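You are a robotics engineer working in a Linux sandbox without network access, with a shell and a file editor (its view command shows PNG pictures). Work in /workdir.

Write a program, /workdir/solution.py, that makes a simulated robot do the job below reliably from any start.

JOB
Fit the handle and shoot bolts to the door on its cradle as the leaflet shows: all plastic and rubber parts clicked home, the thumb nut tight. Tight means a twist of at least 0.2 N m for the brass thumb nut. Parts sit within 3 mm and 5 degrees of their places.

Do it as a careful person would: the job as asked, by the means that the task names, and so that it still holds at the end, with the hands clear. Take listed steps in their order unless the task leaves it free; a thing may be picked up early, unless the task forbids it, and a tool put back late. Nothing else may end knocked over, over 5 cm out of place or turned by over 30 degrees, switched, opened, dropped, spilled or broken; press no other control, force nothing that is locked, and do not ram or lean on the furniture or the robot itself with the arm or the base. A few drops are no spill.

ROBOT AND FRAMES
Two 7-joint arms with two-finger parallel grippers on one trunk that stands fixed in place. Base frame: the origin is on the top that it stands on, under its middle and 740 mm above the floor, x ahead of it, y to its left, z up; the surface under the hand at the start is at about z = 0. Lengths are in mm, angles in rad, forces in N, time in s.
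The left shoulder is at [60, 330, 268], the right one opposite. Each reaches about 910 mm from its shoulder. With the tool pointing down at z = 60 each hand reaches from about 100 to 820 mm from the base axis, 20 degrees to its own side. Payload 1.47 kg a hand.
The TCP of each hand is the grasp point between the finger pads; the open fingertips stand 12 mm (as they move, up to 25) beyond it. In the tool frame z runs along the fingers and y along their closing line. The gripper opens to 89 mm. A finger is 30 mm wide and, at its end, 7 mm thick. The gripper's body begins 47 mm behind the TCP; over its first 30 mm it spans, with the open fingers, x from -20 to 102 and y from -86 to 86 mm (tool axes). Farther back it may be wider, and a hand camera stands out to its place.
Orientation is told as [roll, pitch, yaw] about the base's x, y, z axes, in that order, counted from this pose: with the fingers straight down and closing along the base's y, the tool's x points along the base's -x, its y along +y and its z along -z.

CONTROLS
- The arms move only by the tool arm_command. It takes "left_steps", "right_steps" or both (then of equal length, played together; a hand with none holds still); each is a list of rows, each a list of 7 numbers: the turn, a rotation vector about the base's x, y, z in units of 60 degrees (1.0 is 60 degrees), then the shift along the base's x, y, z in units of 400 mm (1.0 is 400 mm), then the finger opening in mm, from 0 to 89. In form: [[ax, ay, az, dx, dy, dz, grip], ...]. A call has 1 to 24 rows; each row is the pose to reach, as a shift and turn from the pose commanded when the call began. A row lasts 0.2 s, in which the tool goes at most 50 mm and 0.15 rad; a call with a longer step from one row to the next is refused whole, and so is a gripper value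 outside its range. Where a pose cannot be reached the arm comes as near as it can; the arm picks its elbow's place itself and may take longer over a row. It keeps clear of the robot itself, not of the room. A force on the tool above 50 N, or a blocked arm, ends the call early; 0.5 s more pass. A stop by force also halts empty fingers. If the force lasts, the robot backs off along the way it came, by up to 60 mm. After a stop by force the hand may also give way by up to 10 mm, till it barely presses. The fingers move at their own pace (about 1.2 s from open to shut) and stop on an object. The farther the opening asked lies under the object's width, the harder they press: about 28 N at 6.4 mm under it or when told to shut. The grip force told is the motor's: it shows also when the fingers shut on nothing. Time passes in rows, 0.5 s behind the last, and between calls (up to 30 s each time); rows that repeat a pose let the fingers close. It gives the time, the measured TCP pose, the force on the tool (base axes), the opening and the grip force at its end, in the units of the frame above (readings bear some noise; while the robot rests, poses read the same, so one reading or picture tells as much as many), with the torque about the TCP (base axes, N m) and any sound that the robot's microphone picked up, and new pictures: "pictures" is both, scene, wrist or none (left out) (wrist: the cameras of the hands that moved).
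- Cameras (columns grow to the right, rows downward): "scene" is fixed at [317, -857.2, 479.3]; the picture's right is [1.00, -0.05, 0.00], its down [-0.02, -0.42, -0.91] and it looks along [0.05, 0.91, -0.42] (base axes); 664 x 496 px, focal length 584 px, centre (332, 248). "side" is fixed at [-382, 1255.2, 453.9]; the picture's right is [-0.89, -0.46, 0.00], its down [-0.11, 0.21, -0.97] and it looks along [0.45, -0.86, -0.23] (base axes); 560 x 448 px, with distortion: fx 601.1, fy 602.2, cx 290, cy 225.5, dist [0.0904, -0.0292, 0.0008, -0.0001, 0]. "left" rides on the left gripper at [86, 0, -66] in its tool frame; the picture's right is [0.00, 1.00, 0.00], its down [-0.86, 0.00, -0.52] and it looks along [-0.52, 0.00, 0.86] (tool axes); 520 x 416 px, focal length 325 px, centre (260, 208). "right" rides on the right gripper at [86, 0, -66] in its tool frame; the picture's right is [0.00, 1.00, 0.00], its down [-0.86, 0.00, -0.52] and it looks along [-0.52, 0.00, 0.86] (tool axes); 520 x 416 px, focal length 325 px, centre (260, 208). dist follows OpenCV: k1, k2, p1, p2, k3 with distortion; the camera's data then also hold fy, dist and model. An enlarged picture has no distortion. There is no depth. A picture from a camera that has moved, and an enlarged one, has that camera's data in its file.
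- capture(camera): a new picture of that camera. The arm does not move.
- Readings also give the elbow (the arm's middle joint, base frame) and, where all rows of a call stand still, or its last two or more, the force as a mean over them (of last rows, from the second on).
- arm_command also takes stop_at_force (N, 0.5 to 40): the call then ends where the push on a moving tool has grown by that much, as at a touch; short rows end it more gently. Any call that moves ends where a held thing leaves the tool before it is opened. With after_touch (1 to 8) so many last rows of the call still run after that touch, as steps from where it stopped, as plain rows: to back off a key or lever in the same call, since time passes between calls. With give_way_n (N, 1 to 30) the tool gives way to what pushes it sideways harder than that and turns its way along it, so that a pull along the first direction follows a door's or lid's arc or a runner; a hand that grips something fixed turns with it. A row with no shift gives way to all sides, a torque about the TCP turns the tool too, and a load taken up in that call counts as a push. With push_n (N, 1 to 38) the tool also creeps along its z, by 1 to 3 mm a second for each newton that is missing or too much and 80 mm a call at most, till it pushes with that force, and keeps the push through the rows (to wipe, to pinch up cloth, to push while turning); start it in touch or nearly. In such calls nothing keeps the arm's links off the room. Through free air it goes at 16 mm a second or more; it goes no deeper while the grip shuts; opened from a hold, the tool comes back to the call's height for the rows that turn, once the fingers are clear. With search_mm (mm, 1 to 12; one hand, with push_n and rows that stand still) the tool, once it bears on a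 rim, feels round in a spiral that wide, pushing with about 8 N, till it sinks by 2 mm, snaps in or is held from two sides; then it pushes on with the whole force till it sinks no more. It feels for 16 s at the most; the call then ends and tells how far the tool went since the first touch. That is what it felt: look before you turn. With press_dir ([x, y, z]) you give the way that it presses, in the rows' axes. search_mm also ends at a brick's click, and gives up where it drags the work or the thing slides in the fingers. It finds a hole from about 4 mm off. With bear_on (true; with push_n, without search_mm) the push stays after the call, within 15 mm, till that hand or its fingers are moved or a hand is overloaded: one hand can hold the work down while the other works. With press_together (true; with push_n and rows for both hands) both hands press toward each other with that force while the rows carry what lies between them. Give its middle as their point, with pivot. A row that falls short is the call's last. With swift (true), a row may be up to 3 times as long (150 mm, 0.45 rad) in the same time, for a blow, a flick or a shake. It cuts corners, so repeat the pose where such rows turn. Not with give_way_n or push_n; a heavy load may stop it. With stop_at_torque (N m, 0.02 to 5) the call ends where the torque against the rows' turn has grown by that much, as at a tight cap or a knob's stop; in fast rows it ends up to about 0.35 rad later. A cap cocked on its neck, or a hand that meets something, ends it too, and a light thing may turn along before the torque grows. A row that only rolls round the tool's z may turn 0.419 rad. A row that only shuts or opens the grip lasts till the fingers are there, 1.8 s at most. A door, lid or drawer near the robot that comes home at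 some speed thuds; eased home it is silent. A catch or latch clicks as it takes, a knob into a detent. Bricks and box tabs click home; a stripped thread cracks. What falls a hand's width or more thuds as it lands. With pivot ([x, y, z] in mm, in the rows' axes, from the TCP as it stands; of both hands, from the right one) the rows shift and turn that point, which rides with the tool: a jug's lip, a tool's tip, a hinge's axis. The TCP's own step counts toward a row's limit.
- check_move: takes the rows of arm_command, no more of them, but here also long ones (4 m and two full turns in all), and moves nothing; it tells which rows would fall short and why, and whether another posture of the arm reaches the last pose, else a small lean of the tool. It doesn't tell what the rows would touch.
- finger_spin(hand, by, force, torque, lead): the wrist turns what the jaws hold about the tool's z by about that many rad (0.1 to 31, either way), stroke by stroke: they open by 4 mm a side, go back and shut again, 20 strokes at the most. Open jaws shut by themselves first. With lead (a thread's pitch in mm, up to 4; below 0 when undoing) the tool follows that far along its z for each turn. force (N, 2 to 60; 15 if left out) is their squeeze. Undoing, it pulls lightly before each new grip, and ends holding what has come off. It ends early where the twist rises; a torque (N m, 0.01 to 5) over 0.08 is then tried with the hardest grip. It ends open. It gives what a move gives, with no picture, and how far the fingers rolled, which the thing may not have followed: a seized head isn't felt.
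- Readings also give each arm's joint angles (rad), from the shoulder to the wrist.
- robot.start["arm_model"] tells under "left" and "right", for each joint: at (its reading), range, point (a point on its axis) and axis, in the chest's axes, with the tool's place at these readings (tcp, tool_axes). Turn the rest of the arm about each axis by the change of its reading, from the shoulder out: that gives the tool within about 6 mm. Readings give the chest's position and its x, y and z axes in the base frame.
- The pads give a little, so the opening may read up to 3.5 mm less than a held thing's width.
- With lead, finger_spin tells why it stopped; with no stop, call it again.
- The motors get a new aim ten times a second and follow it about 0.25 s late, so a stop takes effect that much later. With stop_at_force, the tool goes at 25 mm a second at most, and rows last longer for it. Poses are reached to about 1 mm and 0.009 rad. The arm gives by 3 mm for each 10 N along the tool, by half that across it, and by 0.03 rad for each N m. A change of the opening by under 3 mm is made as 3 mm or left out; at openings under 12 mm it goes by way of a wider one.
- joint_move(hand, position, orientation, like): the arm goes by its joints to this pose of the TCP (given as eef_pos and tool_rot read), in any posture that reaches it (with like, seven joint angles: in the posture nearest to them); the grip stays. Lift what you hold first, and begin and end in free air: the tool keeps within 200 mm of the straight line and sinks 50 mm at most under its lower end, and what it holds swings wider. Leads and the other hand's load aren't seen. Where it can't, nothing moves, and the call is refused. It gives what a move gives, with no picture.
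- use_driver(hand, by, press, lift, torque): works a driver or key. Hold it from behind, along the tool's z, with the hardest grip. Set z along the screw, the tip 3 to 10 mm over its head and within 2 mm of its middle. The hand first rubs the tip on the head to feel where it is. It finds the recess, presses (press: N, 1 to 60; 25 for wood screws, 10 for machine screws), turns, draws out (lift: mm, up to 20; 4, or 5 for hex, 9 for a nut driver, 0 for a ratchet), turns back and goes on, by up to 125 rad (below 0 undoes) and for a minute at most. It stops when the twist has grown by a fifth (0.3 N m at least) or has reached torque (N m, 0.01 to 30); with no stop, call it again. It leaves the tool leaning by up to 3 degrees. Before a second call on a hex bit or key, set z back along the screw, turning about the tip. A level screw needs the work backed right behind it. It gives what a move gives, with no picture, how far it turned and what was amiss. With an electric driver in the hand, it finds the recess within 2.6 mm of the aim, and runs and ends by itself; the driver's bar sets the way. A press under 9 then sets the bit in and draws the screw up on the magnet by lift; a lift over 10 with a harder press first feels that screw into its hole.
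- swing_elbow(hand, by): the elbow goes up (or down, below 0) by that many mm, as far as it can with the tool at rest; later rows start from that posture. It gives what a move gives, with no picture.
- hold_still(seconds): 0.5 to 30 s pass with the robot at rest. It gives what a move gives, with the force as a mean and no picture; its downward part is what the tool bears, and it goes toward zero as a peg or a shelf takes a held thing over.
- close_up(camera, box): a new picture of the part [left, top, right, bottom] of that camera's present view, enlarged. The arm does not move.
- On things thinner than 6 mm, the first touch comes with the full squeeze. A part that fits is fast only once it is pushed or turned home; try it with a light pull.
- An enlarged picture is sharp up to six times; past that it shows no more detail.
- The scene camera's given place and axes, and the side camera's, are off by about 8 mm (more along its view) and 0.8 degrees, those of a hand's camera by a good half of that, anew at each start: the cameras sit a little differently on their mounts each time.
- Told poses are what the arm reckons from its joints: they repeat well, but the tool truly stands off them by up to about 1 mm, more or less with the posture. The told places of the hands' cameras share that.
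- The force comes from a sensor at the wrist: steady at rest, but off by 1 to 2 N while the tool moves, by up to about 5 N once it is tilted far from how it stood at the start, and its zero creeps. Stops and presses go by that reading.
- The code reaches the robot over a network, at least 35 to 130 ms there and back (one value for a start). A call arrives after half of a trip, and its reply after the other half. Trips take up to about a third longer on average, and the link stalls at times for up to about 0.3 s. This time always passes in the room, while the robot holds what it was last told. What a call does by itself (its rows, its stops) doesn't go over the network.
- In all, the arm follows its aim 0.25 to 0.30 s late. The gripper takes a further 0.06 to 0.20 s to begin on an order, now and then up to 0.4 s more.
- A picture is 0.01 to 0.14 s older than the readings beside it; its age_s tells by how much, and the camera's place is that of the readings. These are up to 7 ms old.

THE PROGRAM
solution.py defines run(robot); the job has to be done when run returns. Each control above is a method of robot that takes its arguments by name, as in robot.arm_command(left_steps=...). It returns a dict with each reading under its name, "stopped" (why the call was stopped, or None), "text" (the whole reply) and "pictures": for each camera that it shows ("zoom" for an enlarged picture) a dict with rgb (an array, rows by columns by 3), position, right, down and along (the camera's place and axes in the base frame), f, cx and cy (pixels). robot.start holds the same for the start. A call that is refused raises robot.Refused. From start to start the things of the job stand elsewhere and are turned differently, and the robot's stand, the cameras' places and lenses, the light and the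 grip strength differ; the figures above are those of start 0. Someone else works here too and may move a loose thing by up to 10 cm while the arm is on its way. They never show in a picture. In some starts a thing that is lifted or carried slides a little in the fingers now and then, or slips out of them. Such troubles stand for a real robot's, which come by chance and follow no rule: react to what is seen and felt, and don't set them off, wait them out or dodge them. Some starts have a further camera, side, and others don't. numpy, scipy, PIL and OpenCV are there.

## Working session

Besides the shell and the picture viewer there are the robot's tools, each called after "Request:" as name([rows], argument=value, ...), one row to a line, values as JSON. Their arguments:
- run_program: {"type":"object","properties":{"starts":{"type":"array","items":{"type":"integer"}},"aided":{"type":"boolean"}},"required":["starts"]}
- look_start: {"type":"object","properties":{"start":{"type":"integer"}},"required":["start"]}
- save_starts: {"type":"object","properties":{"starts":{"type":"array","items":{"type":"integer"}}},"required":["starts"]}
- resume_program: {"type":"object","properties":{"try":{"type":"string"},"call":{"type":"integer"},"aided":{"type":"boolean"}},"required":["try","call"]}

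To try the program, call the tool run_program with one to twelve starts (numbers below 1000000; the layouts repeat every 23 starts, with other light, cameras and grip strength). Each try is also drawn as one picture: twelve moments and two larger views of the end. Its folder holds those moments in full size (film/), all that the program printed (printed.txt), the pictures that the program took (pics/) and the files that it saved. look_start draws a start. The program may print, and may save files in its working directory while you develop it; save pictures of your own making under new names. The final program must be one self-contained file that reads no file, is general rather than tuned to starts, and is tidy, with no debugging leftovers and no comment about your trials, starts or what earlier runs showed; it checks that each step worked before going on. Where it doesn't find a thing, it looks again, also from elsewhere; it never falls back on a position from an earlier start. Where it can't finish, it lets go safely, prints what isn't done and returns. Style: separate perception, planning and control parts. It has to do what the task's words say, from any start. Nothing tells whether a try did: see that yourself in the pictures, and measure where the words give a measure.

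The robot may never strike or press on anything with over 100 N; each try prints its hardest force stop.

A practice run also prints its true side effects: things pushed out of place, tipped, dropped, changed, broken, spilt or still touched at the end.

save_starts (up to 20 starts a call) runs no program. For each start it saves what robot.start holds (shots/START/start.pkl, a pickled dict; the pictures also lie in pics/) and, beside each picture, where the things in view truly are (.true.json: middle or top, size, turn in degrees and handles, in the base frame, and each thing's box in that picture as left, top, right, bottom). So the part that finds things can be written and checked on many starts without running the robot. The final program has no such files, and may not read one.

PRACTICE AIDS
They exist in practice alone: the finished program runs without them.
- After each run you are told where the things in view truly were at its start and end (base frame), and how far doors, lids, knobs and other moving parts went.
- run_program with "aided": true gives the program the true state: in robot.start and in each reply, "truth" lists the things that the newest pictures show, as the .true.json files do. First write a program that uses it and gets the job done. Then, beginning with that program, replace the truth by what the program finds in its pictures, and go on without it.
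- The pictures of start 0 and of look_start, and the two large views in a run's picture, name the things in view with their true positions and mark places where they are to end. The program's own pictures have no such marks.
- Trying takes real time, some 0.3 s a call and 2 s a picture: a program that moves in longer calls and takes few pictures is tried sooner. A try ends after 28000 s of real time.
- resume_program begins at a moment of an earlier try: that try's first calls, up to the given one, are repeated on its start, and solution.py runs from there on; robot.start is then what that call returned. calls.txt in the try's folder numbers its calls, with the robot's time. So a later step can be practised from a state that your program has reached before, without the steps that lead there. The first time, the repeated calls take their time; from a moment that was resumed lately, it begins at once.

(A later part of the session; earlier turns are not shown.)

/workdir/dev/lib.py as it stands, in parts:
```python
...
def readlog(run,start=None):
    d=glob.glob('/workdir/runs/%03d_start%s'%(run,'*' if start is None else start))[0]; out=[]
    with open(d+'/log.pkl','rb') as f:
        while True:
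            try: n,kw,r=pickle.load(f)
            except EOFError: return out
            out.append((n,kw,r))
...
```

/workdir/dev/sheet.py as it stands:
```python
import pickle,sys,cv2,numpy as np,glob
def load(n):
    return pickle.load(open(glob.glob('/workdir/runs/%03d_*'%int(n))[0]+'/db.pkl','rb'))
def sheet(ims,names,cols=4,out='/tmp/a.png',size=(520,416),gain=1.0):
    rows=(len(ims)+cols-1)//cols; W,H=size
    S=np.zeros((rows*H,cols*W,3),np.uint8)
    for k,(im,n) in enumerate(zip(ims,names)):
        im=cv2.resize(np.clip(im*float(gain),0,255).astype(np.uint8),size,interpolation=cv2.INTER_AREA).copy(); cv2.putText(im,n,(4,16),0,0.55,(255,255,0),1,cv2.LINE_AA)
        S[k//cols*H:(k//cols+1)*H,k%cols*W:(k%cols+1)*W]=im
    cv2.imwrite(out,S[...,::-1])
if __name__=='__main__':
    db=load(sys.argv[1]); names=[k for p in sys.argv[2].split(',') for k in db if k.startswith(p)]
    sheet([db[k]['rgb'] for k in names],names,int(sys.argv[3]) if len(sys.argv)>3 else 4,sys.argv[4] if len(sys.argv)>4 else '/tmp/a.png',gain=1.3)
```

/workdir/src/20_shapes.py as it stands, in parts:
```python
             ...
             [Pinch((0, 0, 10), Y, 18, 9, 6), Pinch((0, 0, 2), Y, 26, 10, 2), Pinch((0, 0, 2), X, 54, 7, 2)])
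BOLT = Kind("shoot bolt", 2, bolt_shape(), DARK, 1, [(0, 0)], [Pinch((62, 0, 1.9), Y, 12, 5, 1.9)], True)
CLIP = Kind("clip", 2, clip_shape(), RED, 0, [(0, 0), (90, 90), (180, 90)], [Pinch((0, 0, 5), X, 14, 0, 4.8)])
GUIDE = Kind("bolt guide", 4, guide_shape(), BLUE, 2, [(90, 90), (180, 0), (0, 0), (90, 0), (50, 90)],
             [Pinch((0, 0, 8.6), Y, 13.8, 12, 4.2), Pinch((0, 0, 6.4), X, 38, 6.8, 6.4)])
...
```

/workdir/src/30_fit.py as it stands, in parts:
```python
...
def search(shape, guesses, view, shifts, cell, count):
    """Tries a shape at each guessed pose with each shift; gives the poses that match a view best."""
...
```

View /workdir/runs/020_start0/film.png

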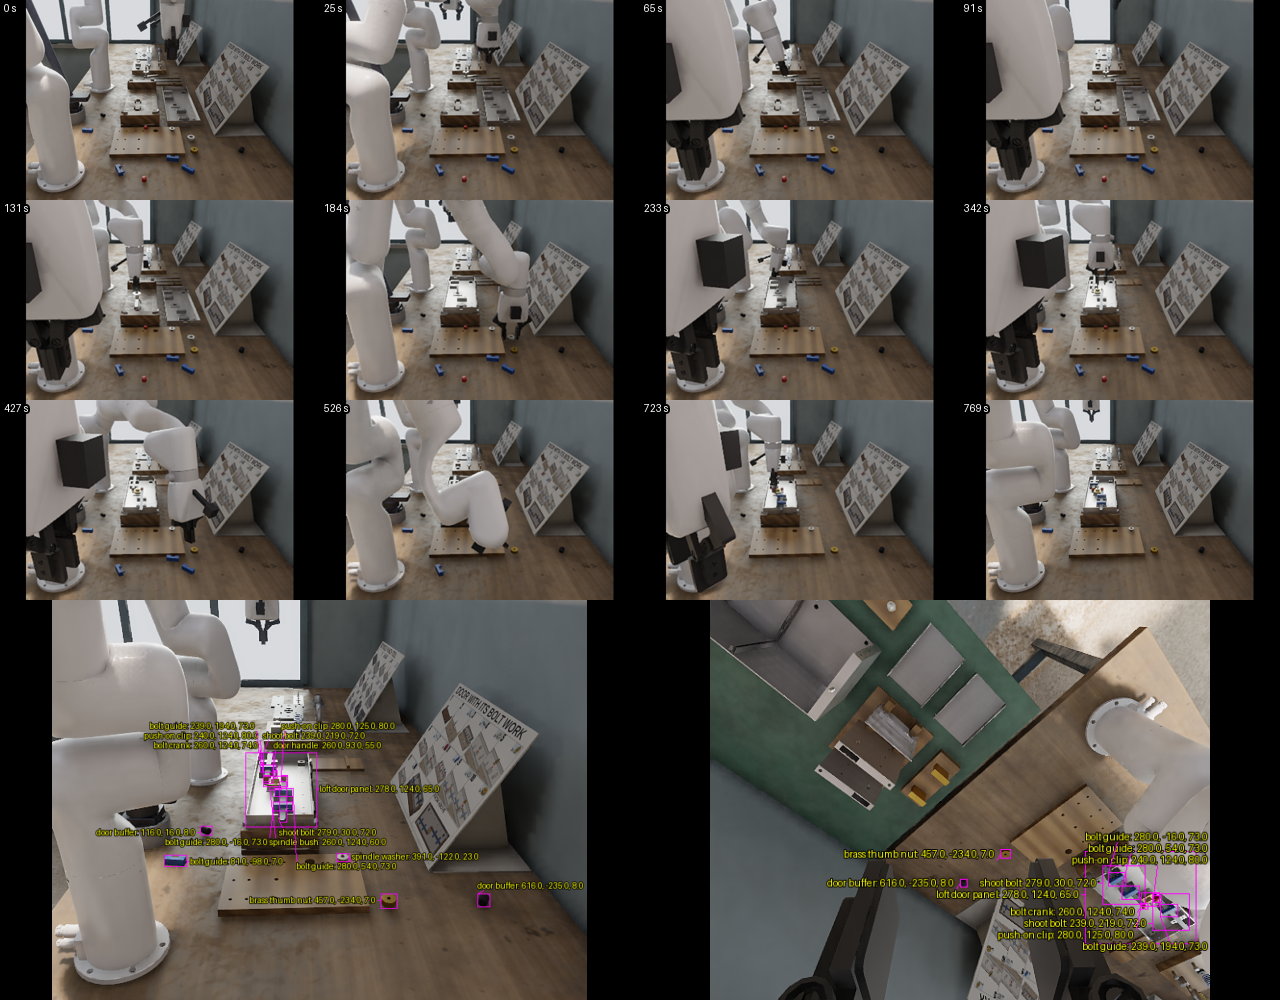

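```bash
cd /workdir && cat > dev/v.py <<'EOF'
"""v.py RUN START [from_t] [to_t] [level]: compact log. level 0: events only, 1: + fits, 2: all"""
import sys,re,glob
run,start=int(sys.argv[1]),sys.argv[2]
t0=float(sys.argv[3]) if len(sys.argv)>3 else 0; t1=float(sys.argv[4]) if len(sys.argv)>4 else 1e9
lv=int(sys.argv[5]) if len(sys.argv)>5 else 0
t=0
for l in open(glob.glob('/workdir/runs/%03d_start%s/out.txt'%(run,start))[0]):
    l=l.rstrip()
    m=re.match(r'#\d+ t([\d.]+)',l)
    if m: t=float(m.group(1))
    if not t0<=t<=t1: continue
    l=re.sub(r'<bound method.*','',l); l=re.sub(r'(f\d+)_\w+',r'\1',l)
    if l.startswith('#'):
        odd='REFUSED' in l or 'heard' in l or re.search(r'g[\d.]+/\d+ +[a-zA-Z]{2}',l) and not re.search(r'STOP \d+ \(\w+ hand\): F *$',l)
        if lv>=2 or odd or lv==1 and ('STOP' in l or 'push_n' in l): print(l[:260])
    elif l.startswith('  >') or l.startswith('  seat'):
        if lv>=1: print(re.sub(r'^(  > \w+) \[.*?\] =',r'\1',l)[:200])
    elif l.startswith('  scan'):
        if lv>=1: print(l[:900].replace('bolt guide','guide').replace('shoot bolt','bolt').replace(', ',','))
    elif l.startswith('  < route') or l.startswith('  < placement'):
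        print(re.sub(r' -> \[.*?\]','',l,1)[:260])
    elif l.startswith('==') or l.startswith('  <'):
        if re.match(r'== (pick|place|lower|is_seated)',l) or re.match(r'  < \w+ True',l) or l.startswith('  < is_seated False') : continue
        if lv>=1 or l.startswith('  <') and 'touch' not in l or re.match('== (recover|make_room)',l): print('%.0f'%t,l[:120])
    elif l.strip(): print('%.0f'%t,l[:250])
EOF
python dev/v.py 20 0 177 770 1 | cut -c1-210
```

```text
  > pose_from_one Fit([457.8 -162.4 5.1 y0.0 t0.1] s0.93 n191) f045 share (1.00) misfit 1.6
  < route (1.01 Grip(r [457.8 -156.4 30.6 y90.0 t179.9] w26/37 room5.0 hold[-0.0, 6.0, 0.0]) Grip(r [259.1 130.9 86.1 y89.7 t180.0] w26/35 room2.5 hold[-0.0, 6.0, 0.0] -> [259.1 124.9 60.5 y-0.3 t0.0])) 0.5s
  > fit Fit([457.7 -163.3 5.1 y0.0 t0.0] s0.94 n192) f046 share (1.00) misfit 0.9
  > pose_in_hand Fit([259.4 124.4 127.3 y-0.1 t0.1] s0.63 n168) f047 share (0.88) misfit 0.7
  > fit Fit([259.6 124.5 12.1 y-90.3 t0.0] s0.70 n134) f048 share (0.00) misfit 0.7
  seat shift [ 0.53 -0.43  0.  ]
#141 t196.9 arm_c {'stop_at_force': 3} r 260.6,130.3,85.2 -0.002,0.0,-1.573 F0.2,0.7,1.0 g25.2/28 STOP 16 (right hand): F
  > best_fit Fit([260.0 125.0 59.5 y-0.3 t0.1] s0.89 n173) f049 share (0.99) misfit 1.6
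  > fit Fit([260.0 124.8 12.1 y-90.3 t0.0] s0.67 n110) f050 share (0.00) misfit 0.9
  seat shift [ 0.88 -0.15  0.  ]
199 == press bush@[260.0 125.0 59.5 y-0.3 t0.1] B[259.1 124.9 58.0 y-0.3 t0.0]
199   < touch (right [260.0 125.0 91.4 y90.0 t180.0]) 0.0s
#149 t207.6 arm_c {'press_dir': [0, 0, -1], 'push_n': 37, 'give_way_n': 2} r 260.3,126.1,91.1 0.003,0.005,-1.565 F-0.7,-2.6,33.6 g18.0/4  {'heard': 'snap'}
#150 t208.7 arm_c  r 257.2,118.0,120.0 -0.012,-0.021,-1.565 F0.6,0.1,0.5 g14.8/0 STOP 2 (right hand): the held thing left the tool
209 done: click the bush home
209 == fit_part crank B[259.1 124.9 66.0 y-0.3 t0.0] None
209 == inspect crank@[223.9 415.9 0.0 y167.3 t0.1]
#152 joint_move REFUSED it found no way there; nothing moved
  > pose_from_one Fit([226.5 415.2 0.0 y167.6 t0.2] s0.60 n374) f051 share (1.00) misfit 2.8
  < route (3.67 Grip(l [230.5 414.5 33.4 y167.6 t170.1] w18/34 room5.7 hold[-0.3, -0.0, 8.0]) Grip(l [255.0 125.0 99.9 y-0.3 t170.0] w18/27 room7.1 hold[-0.3, 0.0, 8.0] -> [259.1 124.9 66.5 y179.7 t0.0])) 0.3s
  > fit Fit([226.5 415.7 0.0 y-12.5 t0.3] s0.75 n384) f052 share (1.00) misfit 0.6
  > pose_in_hand Fit([259.2 123.8 122.4 y179.6 t0.7] s0.61 n301) f053 share (0.95) misfit 0.9
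  > fit Fit([259.1 124.9 12.0 y-90.3 t0.0] s0.00 n0) f054 share (0.00) misfit 0.0
  seat shift [0. 0. 0.]
#175 t243.4 arm_c {'stop_at_force': 3} l 255.2,126.2,114.5 0.0,0.164,3.14 F0.2,0.3,-1.6 g18.0/28 STOP 11 (left hand): F
#176 t250.5 arm_c {'press_dir': [0, 0, -1], 'push_n': 8, 'search_mm': 3} l 253.8,123.9,99.3 0.0,0.173,-3.123 F0.9,0.9,0.0 g18.0/28 STOP 3 (left hand): it sank and bears again, or is held from two sides {'the le
#177 t251.6 arm_c {'stop_at_force': 3} l 253.8,123.9,99.3 0.0,0.173,-3.124 F0.4,0.3,-0.2 g18.0/28 STOP 1 (left hand): F
  > best_fit Fit([258.5 123.3 66.1 y-179.2 t0.1] s0.71 n365) f055 share (0.95) misfit 2.3
  > fit Fit([258.9 123.7 12.1 y-90.3 t0.0] s0.80 n58) f056 share (0.94) misfit 1.3
  seat shift [-0.23 -1.23  0.  ]
254 done: put the crank on the spindle
254 == fit_part shoot bolt B[238.5 123.0 70.2 y89.6 t0.0]
254 == inspect shoot bolt@[299.0 388.7 16.9 y0.0 t0.0]
  > pose_from_one Fit([299.3 434.7 17.0 y-0.0 t0.1] s0.76 n248) f057 share (1.00) misfit 46.0
  < route (1.56 Grip(l [361.3 434.7 42.5 y180.0 t179.9] w12/28 room9.9 hold[62.0, 0.0, -0.1]) Grip(l [239.0 185.0 98.3 y-90.4 t180.0] w12/21 room2.4 hold[62.0, 0.0, -0.1] -> [238.5 123.0 72.7 y89.6 t0.0])) 0.2s
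  > fit Fit([300.6 434.3 17.0 y0.1 t0.1] s0.77 n185) f058 share (1.00) misfit 1.4
  > pose_in_hand Fit([238.6 122.4 105.7 y89.8 t0.1] s0.74 n129) f059 share (0.88) misfit 1.0
  > fit Fit([259.6 124.5 66.1 y-179.4 t0.1] s0.71 n329) f060 share (0.98) misfit 1.7
  seat shift [1.02 1.33 0.  ]
#193 t274.0 arm_c {'stop_at_force': 3} l 240.6,186.9,102.3 0.0,0.0,1.555 F0.2,0.2,-1.1 g12.0/28 STOP 8 (left hand): F
#194 t291.4 arm_c {'press_dir': [0, 0, -1], 'push_n': 8, 'search_mm': 3} l 242.1,186.0,97.6 -0.014,-0.011,1.51 F2.2,3.1,6.5 g12.0/28  {'the left tool went since the first touch': [0.6, -0.7, -1.0]}
#195 t292.7 arm_c {'stop_at_force': 3} l 241.3,186.0,97.6 -0.012,-0.009,1.52 F2.6,0.6,0.1 g12.0/28 STOP 1 (left hand): F
  > best_fit Fit([239.8 124.1 70.9 y88.1 t0.2] s0.68 n232) f061 share (0.90) misfit 5.4
295 == inspect shoot bolt@[239.6 124.3 70.2 y89.6 t0.0]
  > pose_from_one Fit([239.3 123.0 70.2 y88.4 t0.0] s0.66 n214) f062 share (0.90) misfit 4.0
  > fit Fit([259.5 124.7 66.1 y-177.8 t0.1] s0.78 n268) f063 share (0.86) misfit 2.4
  seat shift [0.97 0.93 0.  ]
  < route (2.00 Grip(l [241.0 184.9 96.8 y-91.6 t180.0] w12/28 room0.9 hold[62.0, 0.0, 0.9]) Grip(l [239.0 185.0 99.3 y-90.4 t180.0] w12/21 room3.4 hold[62.0, 0.0, 0.9] -> [238.5 123.0 72.7 y89.6 t0.0])) 0.1s
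  > fit Fit([239.3 123.8 70.3 y88.1 t0.2] s0.65 n229) f064 share (0.90) misfit 1.4
  > pose_in_hand Fit([238.6 122.6 106.0 y89.8 t0.6] s0.72 n129) f065 share (0.90) misfit 1.8
  > fit Fit([259.6 125.1 66.1 y-178.1 t0.1] s0.66 n330) f066 share (1.00) misfit 2.7
  seat shift [1.06 1.47 0.  ]
#213 t312.1 arm_c {'stop_at_force': 3} l 239.7,187.0,98.2 0.0,0.007,1.562 F0.1,0.2,-0.9 g12.0/28 STOP 9 (left hand): F
  > best_fit Fit([239.5 124.8 72.1 y89.8 t0.3] s0.66 n236) f067 share (0.82) misfit 2.8
  > fit Fit([259.7 125.0 66.1 y-178.6 t0.1] s0.64 n343) f068 share (0.79) misfit 2.4
  seat shift [1.12 1.55 0.  ]
314 done: put a shoot bolt on its pin
314 == fit_part shoot bolt B[278.5 123.5 70.2 y-90.1 t0.0]
  scan 0.1s: guide 0.71 [222,-318,7] t90; guide 0.72 [381,-268,7] t90; guide 0.72 [423,-319,7] t90; guide 0.61 [79,-97,7] t90; clip 0.86 [292,-356,6] t0; clip 0.80 [295,-106,20] t0; thumb nut 0.81 [455,-234,6] 
318 == inspect shoot bolt@[300.7 387.7 17.1 y0.2 t0.0]
  > pose_from_one Fit([300.0 388.5 17.1 y0.0 t0.1] s0.69 n251) f069 share (1.00) misfit 1.1
  < route (2.17 Grip(l [366.0 388.5 42.5 y-180.0 t179.9] w12/28 room9.9 hold[66.0, -0.0, 3.9]) Grip(l [278.5 57.6 98.3 y89.9 t180.0] w12/21 room2.4 hold[66.0, -0.0, 3.9] -> [278.5 123.5 76.5 y-90.1 t180.0])) 0.
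  > fit Fit([300.4 388.0 20.9 y0.1 t179.7] s0.76 n246) f070 share (1.00) misfit 0.8
  > pose_in_hand Fit([278.2 123.1 111.3 y-89.9 t178.6] s0.72 n144) f071 share (0.95) misfit 4.7
  < placement Grip(l [278.9 58.1 99.3 y89.7 t178.6] w12/21 room3.3 hold[66.0, -0.4, 2.9]) 0.0s
  > pose_in_hand Fit([279.1 122.7 110.6 y-90.4 t179.5] s0.73 n141) f072 share (0.96) misfit 0.9
  > fit Fit([258.9 123.2 66.1 y-177.8 t0.1] s0.73 n272) f073 share (0.93) misfit 0.9
  seat shift [0.36 0.47 0.  ]
#239 t339.8 arm_c {'stop_at_force': 3} l 279.5,59.2,97.7 0.0,-0.03,-1.575 F0.4,-0.2,0.1 g12.0/28 STOP 8 (left hand): F
  > best_fit Fit([279.1 124.1 74.0 y-89.9 t179.6] s0.77 n225) f074 share (0.98) misfit 1.4
  > fit Fit([259.0 123.0 66.1 y-178.2 t0.1] s0.63 n295) f075 share (0.71) misfit 1.0
  seat shift [0.43 0.05 0.  ]
342 done: put a shoot bolt on its pin
342 == fit_part clip B[238.5 123.0 74.0 y-0.3 t0.0] 
342 == inspect clip@[292.2 -356.3 -0.0 y0.0 t0.1]
#243 joint_move REFUSED it found no way there; nothing moved
  > pose_from_one Fit([292.9 -357.9 0.0 y-0.0 t0.2] s0.88 n96) f076 share (0.96) misfit 1.8
  < route (3.28 Grip(l [291.9 -361.4 29.7 y-105.0 t169.8] w14/30 room2.2 hold[-0.0, 8.2, 4.4]) Grip(l [234.8 123.0 106.2 y179.7 t170.0] w14/23 room4.7 hold[-0.0, 8.2, 4.4] -> [238.5 123.0 76.5 y89.7 t0.0])) 0.4
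  > fit Fit([294.0 -356.7 0.0 y165.0 t0.1] s0.85 n152) f077 share (0.95) misfit 1.6
  > pose_in_hand Fit([231.0 123.0 122.8 y89.8 t30.7] s0.79 n68) f078 share (1.00) misfit 22.3
  < placement None 0.0s
  < placement None 0.1s
365 == recover left
  < placement None 0.1s
#260 t367.6 arm_c {'stop_at_force': 3} l 235.3,123.7,110.4 0.002,0.173,-0.005 F1.7,0.0,-0.6 g13.6/28 STOP 7 (left hand): F
370 the clip has slid in the fingers
370 == inspect clip@[231.8 123.2 96.7 y89.8 t30.8]
  > pose_from_one Fit([241.5 123.1 74.0 y-0.0 t0.2] s0.74 n153) f079 share (0.75) misfit 29.4
  > pose_from_two Fit([239.7 122.5 77.9 y-0.0 t0.9] s0.68 n292) f080 f081 share (0.74 0.90) misfit 4.5
  > fit Fit([259.3 123.9 66.1 y-178.2 t0.1] s0.47 n573) f082 f083 share (0.68 0.83) misfit 1.4
  seat shift [0.77 0.24 0.  ]
374 == press clip@[239.7 122.5 77.9 y-0.0 t0.9] B[238.5 123.0 74.0 y-0.3 t0.0]
374   < touch (left [236.8 125.4 110.6 y-45.0 t180.0]) 0.0s
#270 t382.2 arm_c {'press_dir': [0, 0, -1], 'push_n': 37, 'give_way_n': 2} l 235.4,124.1,108.9 0.003,0.028,2.358 F-0.3,3.8,34.5 g0.0/22  {'heard': 'snap'}
383 done: click a clip home
383 == fit_part clip B[278.5 123.5 74.0 y-0.3 t0.0] 
383 == inspect clip@[294.8 -106.1 14.1 y0.0 t0.1]
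  > pose_from_one Fit([296.2 -106.7 14.1 y0.0 t0.0] s0.86 n97) f084 share (1.00) misfit 1.5
  < route (1.55 Grip(l [296.2 -114.7 41.8 y-90.0 t180.0] w14/30 room2.0 hold[0.0, 8.0, 2.0]) Grip(l [286.5 123.5 104.2 y-0.3 t180.0] w14/23 room4.5 hold[0.0, 8.0, 2.0] -> [278.5 123.5 76.5 y-90.3 t0.0])) 0.4s
  > fit Fit([296.7 -106.4 14.1 y180.0 t0.1] s0.88 n154) f085 share (1.00) misfit 0.6
  > pose_in_hand Fit([275.4 122.9 105.3 y-90.4 t0.5] s0.67 n106) f086 share (0.81) misfit 4.0
  < placement Grip(l [289.8 124.5 105.8 y-0.3 t179.6] w14/23 room6.2 hold[-0.8, 11.1, 3.6]) 0.0s
  > pose_in_hand Fit([278.2 124.6 106.0 y-89.9 t0.2] s0.81 n73) f087 share (1.00) misfit 0.6
  > fit Fit([257.4 125.1 66.1 y-178.7 t0.1] s0.79 n112) f088 share (0.82) misfit 2.4
  seat shift [-1.12  2.05  0.  ]
#290 t404.2 arm_c {'stop_at_force': 3} l 289.7,126.1,110.2 0.003,-0.005,3.135 F0.1,0.1,0.5 g13.6/28 STOP 8 (left hand): F
#291 t411.7 arm_c {'press_dir': [0, 0, -1], 'push_n': 8, 'search_mm': 3} l 287.5,124.7,103.0 0.007,0.0,3.135 F0.0,-0.1,2.0 g14.0/28 STOP 3 (left hand): it sank and bears again, or is held from two sides {'the l
  > best_fit Fit([277.6 123.8 74.2 y-90.2 t0.2] s0.88 n153) f089 share (0.89) misfit 1.9
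  > fit Fit([258.6 124.0 66.1 y179.8 t0.1] s0.75 n231) f090 share (0.93) misfit 1.2
  seat shift [0.08 0.37 0.  ]
414 == press clip@[277.6 123.8 74.2 y-90.2 t0.2] B[278.5 123.5 74.0 y-0.3 t0.0]
414   < touch (left [277.6 123.8 110.6 y-45.0 t180.0]) 0.0s
#299 t422.4 arm_c {'press_dir': [0, 0, -1], 'push_n': 37, 'give_way_n': 2} l 279.5,122.5,108.8 -0.003,0.005,2.356 F-1.8,1.2,34.1 g0.0/22  {'heard': 'snap'}
423 done: click a clip home
423 == fit_part bolt guide B[278.8 54.9 70.2 y-0.3 t0.0] 
423 == inspect bolt guide@[425.2 -317.1 7.0 y137.2 t90.0]
  > pose_from_one Fit([426.3 -318.2 7.0 y137.6 t89.8] s0.77 n250) f091 share (0.98) misfit 1.7
  < route (14.17 Grip(r [409.1 -337.1 27.4 y47.8 t120.2] w38/54 room2.5 hold[-0.0, 7.9, 4.1]) Grip(r [272.1 -141.0 43.2 y-90.0 t150.0] w38/47 room1.1 hold[0.0, 7.9, 4.1] -> [272.1 -120.6 17.6 y180.0 t0.0])) 0.7
#306 t432.0 joint  l 659.3,152.9,314.1 0.08,0.166,-2.894 F0.7,-0.4,0.0 g0.0/23 stopped (left hand): the force on the tool passed its limit at 63 N (the readings are from after the stop) {'stops so far': '1, the
432 == recover right
434 the left arm was stopped: stopped (left hand): the force on the tool passed its limit at 63 N (the readings are from after the stop); the commanded pose is now the measured one
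  < route (16.17 Grip(r [409.1 -337.1 27.4 y47.8 t120.2] w38/54 room2.5 hold[-0.0, 7.9, 4.1]) Grip(r [272.1 -141.0 43.2 y-90.0 t150.0] w38/47 room1.1 hold[0.0, 7.9, 4.1] -> [272.1 -120.6 17.6 y180.0 t0.0])) 0.5
  > fit Fit([426.8 -317.9 7.0 y-42.7 t90.0] s0.79 n212) f092 share (0.78) misfit 0.6
#319 joint_move REFUSED it found no way there; nothing moved
  > pose_in_hand Fit([272.6 -119.8 45.6 y179.9 t0.1] s0.76 n190) f093 share (0.69) misfit 1.2
  > fit Fit([303.5 -174.2 0.4 y0.0 t0.0] s0.80 n165) f094
  seat shift [1.43 0.46 0.  ]
#337 t474.3 arm_c {'stop_at_force': 3} r 273.6,-141.2,43.1 -0.005,-0.516,1.574 F-0.2,-0.2,1.6 g38.0/28 STOP 7 (right hand): F {'stops so far': '1, the hardest at 63 N'}
  > best_fit Fit([273.4 -120.2 14.3 y-180.0 t0.7] s0.75 n192) f095 share (1.00) misfit 0.4
  < route (0.49 Grip(r [273.4 -119.8 41.5 y-90.0 t179.3] w38/54 room2.4 hold[-0.0, -0.0, 2.4]) Grip(r [278.8 54.9 99.9 y-90.3 t180.0] w38/47 room4.9 hold[0.0, 0.0, 2.4] -> [278.8 54.9 72.7 y179.7 t0.0])) 0.6s
  > fit Fit([272.8 -121.5 14.3 y-179.9 t0.6] s0.68 n184) f096 share (0.99) misfit 1.5
  > pose_in_hand Fit([278.8 54.5 104.3 y179.9 t1.8] s0.69 n164) f097 share (0.72) misfit 1.2
  > fit Fit([274.2 125.9 52.0 y0.1 t0.0] s0.88 n154) f098
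  seat shift [0.57 1.09 0.  ]
#351 t493.9 arm_c {'stop_at_force': 3} r 280.0,54.7,99.5 0.004,-0.035,1.569 F0.4,0.4,1.4 g38.0/28 STOP 8 (right hand): F {'stops so far': '1, the hardest at 63 N'}
  > best_fit Fit([279.3 55.7 72.0 y-179.1 t0.4] s0.69 n184) f099 share (0.98) misfit 1.9
  > fit Fit([274.3 126.0 52.0 y-0.0 t0.0] s0.78 n75) f100
  seat shift [0.45 1.11 0.  ]
497 == press bolt guide@[279.3 55.7 72.0 y-179.1 t0.4] B[278.8 54.9 70.2 y-0.3 t0.0]
497   < touch (right [279.3 55.7 108.0 y-90.0 t180.0]) 0.0s
#358 t504.2 arm_c {'press_dir': [0, 0, -1], 'push_n': 37, 'give_way_n': 2} r 279.1,56.4,107.9 -0.007,0.0,1.564 F-1.3,-2.6,35.7 g0.0/22  {'heard': 'snap', 'stops so far': '1, the hardest at 63 N'}
505 done: click a bolt guide home
505 == fit_part bolt guide B[278.5 -15.1 70.2 y-0.3 t0.0] 
505 == inspect bolt guide@[381.6 -265.5 7.0 y170.1 t89.9]
  > pose_from_one Fit([382.5 -266.1 7.0 y170.1 t90.2] s0.75 n234) f101 share (1.00) misfit 1.1
  < route (12.65 Grip(r [378.0 -291.4 27.2 y80.1 t119.8] w38/54 room2.5 hold[-0.0, 7.9, 4.1]) Grip(r [272.1 -141.0 43.2 y-90.0 t150.0] w38/47 room1.1 hold[0.0, 7.9, 4.1] -> [272.1 -120.6 17.6 y180.0 t0.0])) 0.6
  > fit Fit([383.0 -265.6 7.0 y-10.2 t90.0] s0.77 n210) f102 share (0.91) misfit 0.8
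#369 joint_move REFUSED it found no way there; nothing moved
  > pose_in_hand Fit([271.8 -119.3 45.5 y179.8 t0.3] s0.81 n192) f103 share (0.68) misfit 1.1
  > fit Fit([302.5 -174.8 0.4 y0.4 t0.1] s0.90 n160) f104
  seat shift [ 0.05 -0.38  0.  ]
#387 t542.2 arm_c {'stop_at_force': 3} r 272.4,-142.8,43.3 0.01,-0.525,1.564 F0.3,0.0,0.7 g38.0/28 STOP 7 (right hand): F {'stops so far': '1, the hardest at 63 N'}
  > best_fit Fit([271.8 -120.6 14.3 y-179.5 t0.8] s0.79 n192) f105 share (0.99) misfit 0.9
  < route (0.46 Grip(r [271.8 -120.3 41.5 y-89.5 t179.2] w38/54 room2.4 hold[0.0, -0.0, 2.4]) Grip(r [278.5 -15.1 99.9 y-90.3 t180.0] w38/47 room4.9 hold[0.0, 0.0, 2.4] -> [278.5 -15.1 72.7 y179.7 t0.0])) 0.5s
  > fit Fit([271.4 -121.9 14.3 y-179.6 t0.6] s0.64 n184) f106 share (0.98) misfit 1.4
  > pose_in_hand Fit([278.0 -14.7 105.0 y179.8 t1.6] s0.68 n162) f107 share (0.70) misfit 0.7
  > fit Fit([274.3 125.7 52.0 y-0.0 t0.0] s0.82 n215) f108
  seat shift [0.77 0.87 0.  ]
#401 t559.5 arm_c {'stop_at_force': 3} r 279.6,-15.3,103.5 0.005,-0.026,1.568 F0.6,-0.2,-0.1 g38.0/28 STOP 8 (right hand): F {'stops so far': '1, the hardest at 63 N'}
#402 t568.4 arm_c {'press_dir': [0, 0, -1], 'push_n': 8, 'search_mm': 3} r 281.5,-15.3,99.3 0.011,-0.028,1.592 F-0.5,-0.6,1.2 g38.0/28 STOP 3 (right hand): it sank and bears again, or is held from two sides {'t
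#403 t569.4 arm_c {'stop_at_force': 3} r 281.4,-15.3,99.3 0.013,-0.028,1.594 F-0.2,0.0,0.6 g38.0/28 STOP 1 (right hand): F {'stops so far': '1, the hardest at 63 N'}
  > best_fit Fit([280.7 -14.1 71.9 y-178.3 t0.2] s0.67 n177) f109 share (0.98) misfit 2.5
  > fit Fit([274.9 125.9 52.1 y0.3 t0.0] s0.79 n144) f110
  seat shift [2.02 1.06 0.  ]
572 == press bolt guide@[280.7 -14.1 71.9 y-178.3 t0.2] B[278.5 -15.1 70.2 y-0.3 t0.0]
572   < touch (right [280.7 -14.1 108.0 y-90.0 t180.0]) 0.0s
#410 t578.9 arm_c {'press_dir': [0, 0, -1], 'push_n': 37, 'give_way_n': 2} r 281.3,-13.2,108.2 0.001,0.003,1.567 F-3.1,-2.5,36.6 g0.0/22  {'heard': 'snap', 'stops so far': '1, the hardest at 63 N'}
580 done: click a bolt guide home
580 == fit_part bolt guide B[239.4 195.0 70.2 y-0.3 t0.0] 
580 == inspect bolt guide@[224.6 -317.1 7.0 y113.9 t90.0]
  > pose_from_one Fit([225.4 -317.9 7.0 y113.8 t90.4] s0.77 n256) f111 share (0.88) misfit 1.1
  < route (inf None None) 0.5s
  < route (17.64 Grip(l [219.4 -320.5 27.7 y23.8 t179.6] w38/54 room2.8 hold[-0.0, -4.0, 6.4]) Grip(l [448.0 4.5 28.8 y90.0 t180.0] w38/47 room4.0 hold[-0.0, -4.0, 6.4] -> [448.0 10.9 8.0 y-0.0 t90.0])) 1.6s
#418 joint_move REFUSED it found no way there; nothing moved
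599 == recover left
600 the left hand did not get there: None
  < route (inf None None) 0.4s
  < route (15.81 Grip(l [224.7 -318.2 28.1 y-156.2 t170.4] w38/54 room1.4 hold[0.0, 3.3, 5.0]) Grip(l [448.0 5.7 29.1 y90.0 t170.0] w38/47 room2.4 hold[0.0, 3.3, 5.0] -> [448.0 5.1 8.0 y-0.0 t90.0])) 1.4s
603 == recover left
604 the left hand did not get there: None
604 == inspect bolt guide@[79.0 -94.6 7.0 y171.4 t90.0]
  > pose_from_one Fit([80.8 -94.6 7.0 y172.6 t89.8] s0.71 n261) f112 share (0.93) misfit 2.2
  < route (inf None None) 0.4s
  < route (20.02 Grip(r [79.2 -106.8 27.8 y82.6 t179.8] w38/54 room3.0 hold[0.0, -4.0, 12.4]) Grip(r [448.0 -1.5 28.8 y90.0 t180.0] w38/47 room4.0 hold[-0.0, -4.0, 12.4] -> [448.0 10.9 8.0 y-0.0 t90.0])) 1.0s
616 == recover right
618 there is no free way for the right hand
  < route (inf None None) 0.5s
  < route (22.01 Grip(r [79.2 -106.8 27.8 y82.6 t179.8] w38/54 room3.0 hold[0.0, -4.0, 12.4]) Grip(r [448.0 -1.5 28.8 y90.0 t180.0] w38/47 room4.0 hold[-0.0, -4.0, 12.4] -> [448.0 10.9 8.0 y-0.0 t90.0])) 1.0s
618 == recover right
621 there is no free way for the right hand
  < route (inf None None) 0.5s
  < route (17.66 Grip(r [221.1 -319.8 29.5 y23.8 t160.4] w38/54 room1.7 hold[-0.0, -0.8, 13.1]) Grip(r [362.5 -363.2 30.5 y-30.0 t160.0] w38/47 room2.8 hold[-0.0, -0.8, 13.1] -> [366.5 -365.4 8.0 y-120.0 t90.0]
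  > fit Fit([224.9 -317.6 7.0 y-66.0 t90.4] s0.79 n285) f113 share (0.99) misfit 0.6
  > pose_in_hand Fit([367.1 -366.5 32.0 y-119.8 t90.2] s0.65 n241) f114 share (0.92) misfit 0.5
#444 t641.0 arm_c {'stop_at_force': 3} r 363.1,-362.5,29.9 0.011,-0.353,2.614 F-0.4,0.1,0.5 g38.0/27 STOP 6 (right hand): F {'stops so far': '1, the hardest at 63 N'}
  > best_fit Fit([367.1 -365.1 7.3 y-120.1 t90.1] s0.79 n284) f115 share (0.98) misfit 0.8
  < route (12.46 Grip(l [344.0 -351.8 25.9 y-30.2 t119.9] w38/54 room1.0 hold[0.0, 6.2, 5.1]) Grip(l [212.0 -193.2 44.2 y-90.0 t150.0] w38/47 room2.1 hold[0.0, 6.2, 5.1] -> [212.0 -174.6 17.6 y180.0 t0.0])) 0.5
#451 joint_move REFUSED it found no way there; nothing moved
655 == recover left
656 the left hand did not get there: None
  < route (12.37 Grip(l [344.0 -351.8 25.9 y-30.2 t119.9] w38/54 room1.0 hold[0.0, 6.2, 5.1]) Grip(l [212.0 -193.2 44.2 y-90.0 t150.0] w38/47 room2.1 hold[0.0, 6.2, 5.1] -> [212.0 -174.6 17.6 y180.0 t0.0])) 0.5
#457 joint_move REFUSED it found no way there; nothing moved
660 == recover left
661 the left hand did not get there: None
  < route (14.38 Grip(l [344.0 -351.8 25.9 y-30.2 t119.9] w38/54 room1.0 hold[0.0, 6.2, 5.1]) Grip(l [212.0 -193.2 44.2 y-90.0 t150.0] w38/47 room2.1 hold[0.0, 6.2, 5.1] -> [212.0 -174.6 17.6 y180.0 t0.0])) 0.4
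#462 joint_move REFUSED it found no way there; nothing moved
665 == recover left
666 the left hand did not get there: None
  < route (15.08 Grip(l [346.9 -353.5 28.5 y149.9 t149.9] w38/54 room0.4 hold[0.0, 0.3, 10.9]) Grip(l [212.0 -207.4 40.9 y-90.0 t120.0] w38/47 room1.9 hold[-0.0, 0.3, 10.9] -> [212.0 -228.6 17.6 y180.0 t0.0])) 
  > fit Fit([367.7 -367.1 7.4 y59.0 t90.2] s0.60 n184) f116 share (0.97) misfit 2.3
#475 joint_move REFUSED it found no way there; nothing moved
  > pose_in_hand Fit([212.3 -229.6 44.6 y-179.8 t0.5] s0.67 n128) f117 share (0.70) misfit 0.4
  > fit Fit([300.7 -175.4 0.1 y0.6 t0.0] s0.71 n52) f118
  seat shift [-0.8  -1.63  0.  ]
  > best_fit Fit([210.9 -231.8 14.1 y-179.1 t0.6] s0.90 n146) f119 share (1.00) misfit 1.9
  < route (1.15 Grip(l [210.9 -231.5 44.4 y-179.1 t179.4] w14/30 room4.4 hold[-0.0, -0.0, 4.6]) Grip(l [239.4 195.0 103.0 y179.7 t180.0] w14/23 room3.3 hold[-0.0, -0.0, 4.6] -> [239.4 195.0 72.7 y-0.3 t0.0])) 0
#489 joint_move REFUSED it found no way there; nothing moved
  > fit Fit([211.9 -232.6 14.1 y0.9 t0.7] s0.68 n150) f120 share (0.97) misfit 1.3
  > pose_in_hand Fit([238.9 195.1 105.4 y-0.2 t0.7] s0.61 n112) f121 share (1.00) misfit 0.9
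  > fit Fit([275.5 123.4 52.0 y0.1 t0.1] s0.78 n222) f122
  seat shift [ 0.92 -1.74  0.  ]
#504 t714.1 arm_c {'stop_at_force': 3} l 241.6,193.7,106.5 -0.007,-0.002,-0.003 F0.1,-0.4,-0.7 g14.0/28 STOP 8 (left hand): F {'stops so far': '1, the hardest at 63 N'}
#505 t720.9 arm_c {'press_dir': [0, 0, -1], 'push_n': 8, 'search_mm': 3} l 240.6,193.6,101.6 0.003,0.004,0.002 F0.7,0.6,0.8 g14.0/28 STOP 3 (left hand): it sank and bears again, or is held from two sides {'the 
#506 t722.0 arm_c {'stop_at_force': 3} l 240.7,193.6,101.6 0.003,0.004,0.0 F0.2,0.3,0.2 g14.0/28 STOP 1 (left hand): F {'stops so far': '1, the hardest at 63 N'}
  > best_fit Fit([240.1 193.0 71.6 y0.6 t0.1] s0.66 n157) f123 share (0.99) misfit 1.5
  > fit Fit([275.7 123.5 52.1 y0.2 t0.0] s0.77 n91) f124
  seat shift [ 1.04 -1.68  0.  ]
724 == press bolt guide@[240.1 193.0 71.6 y0.6 t0.1] B[239.4 195.0 70.2 y-0.3 t0.0]
724   < touch (left [240.1 193.0 108.0 y180.0 t180.0]) 0.0s
#513 t731.0 arm_c {'press_dir': [0, 0, -1], 'push_n': 37, 'give_way_n': 2} l 241.0,192.3,107.6 -0.008,-0.007,0.001 F-0.9,2.4,37.4 g0.0/22  {'heard': 'snap', 'stops so far': '1, the hardest at 63 N'}
732 done: click a bolt guide home
732 == fit_part bolt guide B[239.7 265.0 70.2 y-0.3 t0.0] 
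  < route (inf None None) 0.4s
  < route (24.28 Grip(r [79.2 -106.8 27.8 y82.6 t179.8] w38/54 room3.0 hold[0.0, -4.0, 12.4]) Grip(r [448.0 17.5 28.8 y-90.0 t180.0] w38/47 room4.0 hold[-0.0, -4.0, 12.4] -> [448.0 5.1 8.0 y180.0 t90.0])) 0.9s
737 == recover right
738 there is no free way for the right hand
  < route (inf None None) 0.4s
  < route (28.11 Grip(r [79.2 -106.8 27.8 y82.6 t179.8] w38/54 room3.0 hold[0.0, -4.0, 12.4]) Grip(r [448.0 17.5 28.8 y-90.0 t180.0] w38/47 room4.0 hold[-0.0, -4.0, 12.4] -> [448.0 5.1 8.0 y180.0 t90.0])) 0.9s
738 == recover right
740 there is no free way for the right hand
  < route (inf None None) 0.5s
  < route (30.10 Grip(r [79.2 -106.8 27.8 y82.6 t179.8] w38/54 room3.0 hold[0.0, -4.0, 12.4]) Grip(r [448.0 17.5 28.8 y-90.0 t180.0] w38/47 room4.0 hold[-0.0, -4.0, 12.4] -> [448.0 5.1 8.0 y180.0 t90.0])) 1.0s
740 == recover right
742 there is no free way for the right hand
  < route (inf None None) 0.5s
  < route (32.10 Grip(r [79.2 -106.8 27.8 y82.6 t179.8] w38/54 room3.0 hold[0.0, -4.0, 12.4]) Grip(r [448.0 17.5 28.8 y-90.0 t180.0] w38/47 room4.0 hold[-0.0, -4.0, 12.4] -> [448.0 5.1 8.0 y180.0 t90.0])) 0.9s
742 == recover right
745 there is no free way for the right hand
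  < route (inf None None) 0.4s
  < route (34.10 Grip(r [79.2 -106.8 27.8 y82.6 t179.8] w38/54 room3.0 hold[0.0, -4.0, 12.4]) Grip(r [448.0 17.5 28.8 y-90.0 t180.0] w38/47 room4.0 hold[-0.0, -4.0, 12.4] -> [448.0 5.1 8.0 y180.0 t90.0])) 1.0s
745 == recover right
747 there is no free way for the right hand
  < route (inf None None) 0.4s
  < route (36.10 Grip(r [79.2 -106.8 27.8 y82.6 t179.8] w38/54 room3.0 hold[0.0, -4.0, 12.4]) Grip(r [448.0 17.5 28.8 y-90.0 t180.0] w38/47 room4.0 hold[-0.0, -4.0, 12.4] -> [448.0 5.1 8.0 y180.0 t90.0])) 1.0s
747 == recover right
749 there is no free way for the right hand
  < route (inf None None) 0.5s
  < route (38.10 Grip(r [79.2 -106.8 27.8 y82.6 t179.8] w38/54 room3.0 hold[0.0, -4.0, 12.4]) Grip(r [448.0 17.5 28.8 y-90.0 t180.0] w38/47 room4.0 hold[-0.0, -4.0, 12.4] -> [448.0 5.1 8.0 y180.0 t90.0])) 1.0s
749 == recover right
752 there is no free way for the right hand
  < route (inf None None) 0.4s
  < route (40.12 Grip(r [79.2 -106.8 27.8 y82.6 t179.8] w38/54 room3.0 hold[0.0, -4.0, 12.4]) Grip(r [448.0 17.5 28.8 y-90.0 t180.0] w38/47 room4.0 hold[-0.0, -4.0, 12.4] -> [448.0 5.1 8.0 y180.0 t90.0])) 0.9s
752 == recover right
754 there is no free way for the right hand
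  < route (inf None None) 0.4s
  < route (42.12 Grip(r [79.2 -106.8 27.8 y82.6 t179.8] w38/54 room3.0 hold[0.0, -4.0, 12.4]) Grip(r [448.0 17.5 28.8 y-90.0 t180.0] w38/47 room4.0 hold[-0.0, -4.0, 12.4] -> [448.0 5.1 8.0 y180.0 t90.0])) 0.9s
754 == recover right
756 there is no free way for the right hand
  < route (inf None None) 0.4s
  < route (44.12 Grip(r [79.2 -106.8 27.8 y82.6 t179.8] w38/54 room3.0 hold[0.0, -4.0, 12.4]) Grip(r [448.0 17.5 28.8 y-90.0 t180.0] w38/47 room4.0 hold[-0.0, -4.0, 12.4] -> [448.0 5.1 8.0 y180.0 t90.0])) 0.9s
756 == recover right
758 there is no free way for the right hand
  < route (inf None None) 0.5s
  < route (46.12 Grip(r [79.2 -106.8 27.8 y82.6 t179.8] w38/54 room3.0 hold[0.0, -4.0, 12.4]) Grip(r [448.0 17.5 28.8 y-90.0 t180.0] w38/47 room4.0 hold[-0.0, -4.0, 12.4] -> [448.0 5.1 8.0 y180.0 t90.0])) 1.1s
758 == recover right
760 there is no free way for the right hand
  < route (inf None None) 0.5s
  < route (48.12 Grip(r [79.2 -106.8 27.8 y82.6 t179.8] w38/54 room3.0 hold[0.0, -4.0, 12.4]) Grip(r [448.0 17.5 28.8 y-90.0 t180.0] w38/47 room4.0 hold[-0.0, -4.0, 12.4] -> [448.0 5.1 8.0 y180.0 t90.0])) 1.0s
760 == recover right
762 there is no free way for the right hand
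  < route (inf None None) 0.4s
  < route (50.12 Grip(r [79.2 -106.8 27.8 y82.6 t179.8] w38/54 room3.0 hold[0.0, -4.0, 12.4]) Grip(r [448.0 17.5 28.8 y-90.0 t180.0] w38/47 room4.0 hold[-0.0, -4.0, 12.4] -> [448.0 5.1 8.0 y180.0 t90.0])) 0.9s
762 == recover right
764 there is no free way for the right hand
  < route (inf None None) 0.5s
  < route (52.12 Grip(r [79.2 -106.8 27.8 y82.6 t179.8] w38/54 room3.0 hold[0.0, -4.0, 12.4]) Grip(r [448.0 17.5 28.8 y-90.0 t180.0] w38/47 room4.0 hold[-0.0, -4.0, 12.4] -> [448.0 5.1 8.0 y180.0 t90.0])) 1.0s
764 == recover right
766 there is no free way for the right hand
  < route (inf None None) 0.4s
  < route (54.12 Grip(r [79.2 -106.8 27.8 y82.6 t179.8] w38/54 room3.0 hold[0.0, -4.0, 12.4]) Grip(r [448.0 17.5 28.8 y-90.0 t180.0] w38/47 room4.0 hold[-0.0, -4.0, 12.4] -> [448.0 5.1 8.0 y180.0 t90.0])) 0.7s
766 == recover right
768 there is no free way for the right hand
  < route (inf None None) 0.3s
  < route (56.12 Grip(r [79.2 -106.8 27.8 y82.6 t179.8] w38/54 room3.0 hold[0.0, -4.0, 12.4]) Grip(r [448.0 17.5 28.8 y-90.0 t180.0] w38/47 room4.0 hold[-0.0, -4.0, 12.4] -> [448.0 5.1 8.0 y180.0 t90.0])) 0.7s
768 == recover right
769 there is no free way for the right hand
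769 fitting a bolt guide failed again and again
769 NOT DONE: click a bolt guide home; put the washer on; tighten the thumb nut; click a buffer home; click a buffer home/workdir/dev/v.py:21: DeprecationWarning: 'count' is passed as positional argument
  print(re.sub(r' -> \[.*?\]','',l,1)[:260])
```

```bash
cd /workdir && sed -i "s/l,1)\[:260\]/l,count=1)[:230]/" dev/v.py && sed -i "s/^    l=re.sub(r'<bound/    l=re.sub(r\",? ?'stops so far': '[^']*'\",'',l).replace(' {}','')\n    l=re.sub(r'<bound/" dev/v.py && cat > /tmp/q.py <<'EOF'
import sys; sys.path.insert(0,'/workdir/dev')
from lib import *
run,start=int(sys.argv[1]),int(sys.argv[2])
log=readlog(run,start)
for a in sys.argv[3:]:
    a,b=map(int,a.split('-'))
    for i in range(a,b+1):
        n,kw,r=log[i]
        if n=='close_up': continue
        h=kw.get('hand') or ('left' if 'left_steps' in kw else 'right')
        print(i,n[:5],h[0],np.round(kw.get('position',[])),np.round(kw.get('like',[]),2) if 'like' in kw else '', r if isinstance(r,str) else ('->',r[h+'_eef_pos'],r[h+'_joint angles'],r['time'],[(k,v) for k,v in r.items() if 'short' in k or 'reach' in k or 'amiss' in k]))
EOF
python /tmp/q.py 20 0 300-308 151-155 416-424; grep -n "STOP\|stopped" runs/020_start1/out.txt | grep -v ": F" | cut -c1-250
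```

```text
300 arm_c l []  ('->', [272.8, 128.9, 140.0], [0.756, -0.483, 0.003, 2.763, -0.002, 0.88, -0.024], 423.4, [])
301 arm_c l []  ('->', [272.6, 129.0, 170.7], [0.754, -0.545, 0.005, 2.709, 0.0, 0.993, -0.026], 424.3, [])
302 joint l [ 419. -314.  125.] [ 1.06  0.88  0.    1.12 -0.    0.9   0.02] ('->', [419.1, -314.5, 125.3], [1.049, 0.88, 0.024, 1.11, -0.024, 0.904, 0.028], 427.0, [])
304 arm_c l []  ('->', [418.8, -314.3, 236.1], [1.047, 0.84, 0.033, 0.864, -0.03, 1.189, 0.026], 429.3, [])
305 joint l [661. 113. 307.] [ 0.35  0.44  0.    1.27 -0.    1.26  0.49] ('->', [657.6, 110.6, 307.9], [0.353, 0.419, 0.002, 1.309, -0.009, 1.232, 0.485], 430.9, [])
306 joint l [515. 538. 343.] [-0.43  0.01  0.    1.72 -0.    1.33  1.  ] ('->', [659.3, 152.9, 314.1], [0.311, 0.368, -0.023, 1.367, -0.009, 1.223, 0.532], 432.0, [])
307 arm_c r []  ('->', [210.0, -660.3, 369.4], [-1.121, -0.382, -0.019, 2.014, -0.005, 1.508, 2.267], 433.8, [])
308 joint l [523. 526. 341.] [-0.39  0.   -0.01  1.73 -0.    1.31  0.98] ('->', [523.7, 524.8, 342.0], [-0.288, 0.005, -0.106, 1.733, -0.005, 1.311, 0.99], 436.7, [])
151 arm_c r []  ('->', [257.5, 117.7, 150.0], [1.059, 0.171, 0.099, 2.063, -0.017, 0.932, -0.407], 209.6, [])
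152 joint r [224. 412. 133.] [ 1.36  1.    0.    0.88 -0.01  1.02  0.05] it found no way there; nothing moved
153 arm_c r []  ('->', [264.4, 206.4, 157.0], [1.107, 0.386, 0.117, 1.756, -0.058, 0.965, -0.264], 210.6, [])
154 arm_c r []  ('->', [261.5, 286.2, 156.4], [1.162, 0.583, 0.12, 1.478, -0.08, 0.965, -0.147], 211.9, [])
155 arm_c r []  ('->', [248.4, 355.0, 147.4], [1.124, 0.817, 0.298, 1.159, -0.271, 1.025, 0.063], 213.3, [])
416 joint l [526. 473. 293.] [-0.28  0.03 -0.01  1.82 -0.01  1.29  1.58] ('->', [525.6, 473.2, 292.7], [-0.361, 0.026, 0.068, 1.826, -0.01, 1.288, 1.578], 589.7, [])
417 joint l [583.  53. 212.] [ 0.5   0.42 -0.01  1.53 -0.01  1.19  1.66] ('->', [582.5, 53.0, 211.4], [0.494, 0.424, -0.003, 1.525, -0.009, 1.19, 1.662], 592.2, [])
418 joint l [ 219. -320.   83.] [ 1.33  0.85  0.    1.21 -0.01  1.08  1.75] it found no way there; nothing moved
419 arm_c l []  ('->', [499.6, -112.5, 169.4], [0.714, 0.581, 0.105, 1.41, -0.075, 1.159, 1.73], 594.0, [])
420 arm_c l []  ('->', [361.7, -248.3, 124.1], [0.967, 0.738, 0.187, 1.293, -0.15, 1.126, 1.803], 595.7, [])
421 arm_c l []  ('->', [228.6, -315.6, 85.0], [0.702, 1.222, 1.227, 1.168, -1.117, 1.408, 2.206], 598.2, [('left hand out of reach, approached as far as the arm can', 'row 4 (row 4: the arm would meet the other arm; short by 10.0 mm and 0.017 rad)')])
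422 arm_c l []  ('->', [228.7, -315.3, 85.1], [0.7, 1.222, 1.227, 1.171, -1.117, 1.407, 2.206], 599.0, [('left hand out of reach, approached as far as the arm can', 'row 1 (row 1: the arm would meet the other arm; short by 11.0 mm and 0.017 rad)')])
423 arm_c l []  ('->', [229.0, -314.8, 118.3], [0.707, 1.173, 1.239, 1.143, -1.077, 1.454, 2.189], 600.0, [('left hand out of reach, approached as far as the arm can', 'row 2 (row 2: the arm would meet the other arm; short by 6.0 mm and 0.0 rad)')])
424 arm_c l []  ('->', [229.0, -314.9, 119.0], [0.709, 1.171, 1.241, 1.141, -1.075, 1.456, 2.189], 602.7, [('left hand out of reach, approached as far as the arm can', 'row 1 (row 1: the arm would meet the other arm; short by 30.0 mm and 0.0 rad)')])
173:#138 t206.0 arm_c {'press_dir': [0, 0, -1], 'push_n': 8, 'search_mm': 3} r 261.2,-179.7,84.6 -0.01,0.0,-1.553 F-0.5,0.4,1.1 g25.2/28 STOP 3 (right hand): it sank and bears again, or is held from two sides {'the right tool went since the first tou
189:#147 t217.3 arm_c  r 256.6,-180.6,122.5 -0.027,-0.009,-1.571 F0.3,-0.2,0.3 g12.9/0 STOP 2 (right hand): the held thing left the tool 
217:#161 t241.9 arm_c {'press_dir': [0, 0, -1], 'push_n': 8, 'search_mm': 3} r 259.3,-178.0,89.8 0.004,0.0,-1.569 F-0.3,-0.4,1.3 g53.9/27 STOP 3 (right hand): it sank and bears again, or is held from two sides {'the right tool went since the first to
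634:#404 t582.4 arm_c {'press_dir': [0, 0, -1], 'push_n': 8, 'search_mm': 3} r 280.6,-316.2,101.9 -0.005,-0.001,-3.133 F-0.3,0.0,2.0 g14.0/28 STOP 3 (right hand): it sank and bears again, or is held from two sides {'the right tool went since the firs
674:#422 t606.6 arm_c  r 413.8,-434.6,52.2 -0.002,-0.007,1.307 F-0.3,-1.2,1.3 g0.0/23 STOP 1 (right hand): the force on the tool passed its limit at 50 N (the readings are from after the stop) {'stops so far': '1, the hardest at 50 N'}
```

```bash
cd /workdir && ls runs/020_start0/film | head -20 && python - <<'EOF'
import cv2,numpy as np
a=cv2.imread('/workdir/start0/pics/000_side.png'); b=cv2.imread('/workdir/shots/0/pics/000_scene.png')
import glob
print(glob.glob('/workdir/shots/0/pics/*'))
a=cv2.imread(glob.glob('/workdir/shots/0/pics/*side.png')[0]); b=cv2.imread(glob.glob('/workdir/shots/0/pics/*scene.png')[0])
a=cv2.resize(a,(800,640)); b=cv2.resize(b,(857,640))
cv2.imwrite('/tmp/a.png',np.hstack([a,b]))
EOF
```

```text
00_0s.png
01_25s.png
02_65s.png
03_91s.png
04_131s.png
05_184s.png
06_233s.png
07_342s.png
08_427s.png
09_526s.png
10_723s.png
11_769s.png
['/workdir/shots/0/pics/000_scene.png', '/workdir/shots/0/pics/000_left.json', '/workdir/shots/0/pics/000_left.png', '/workdir/shots/0/pics/000_side.true.json', '/workdir/shots/0/pics/000_scene.json', '/workdir/shots/0/pics/000_scene.true.json', '/workdir/shots/0/pics/000_right.true.json', '/workdir/shots/0/pics/000_right.png', '/workdir/shots/0/pics/000_left.true.json', '/workdir/shots/0/pics/000_side.json', '/workdir/shots/0/pics/000_right.json', '/workdir/shots/0/pics/000_side.png']
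```

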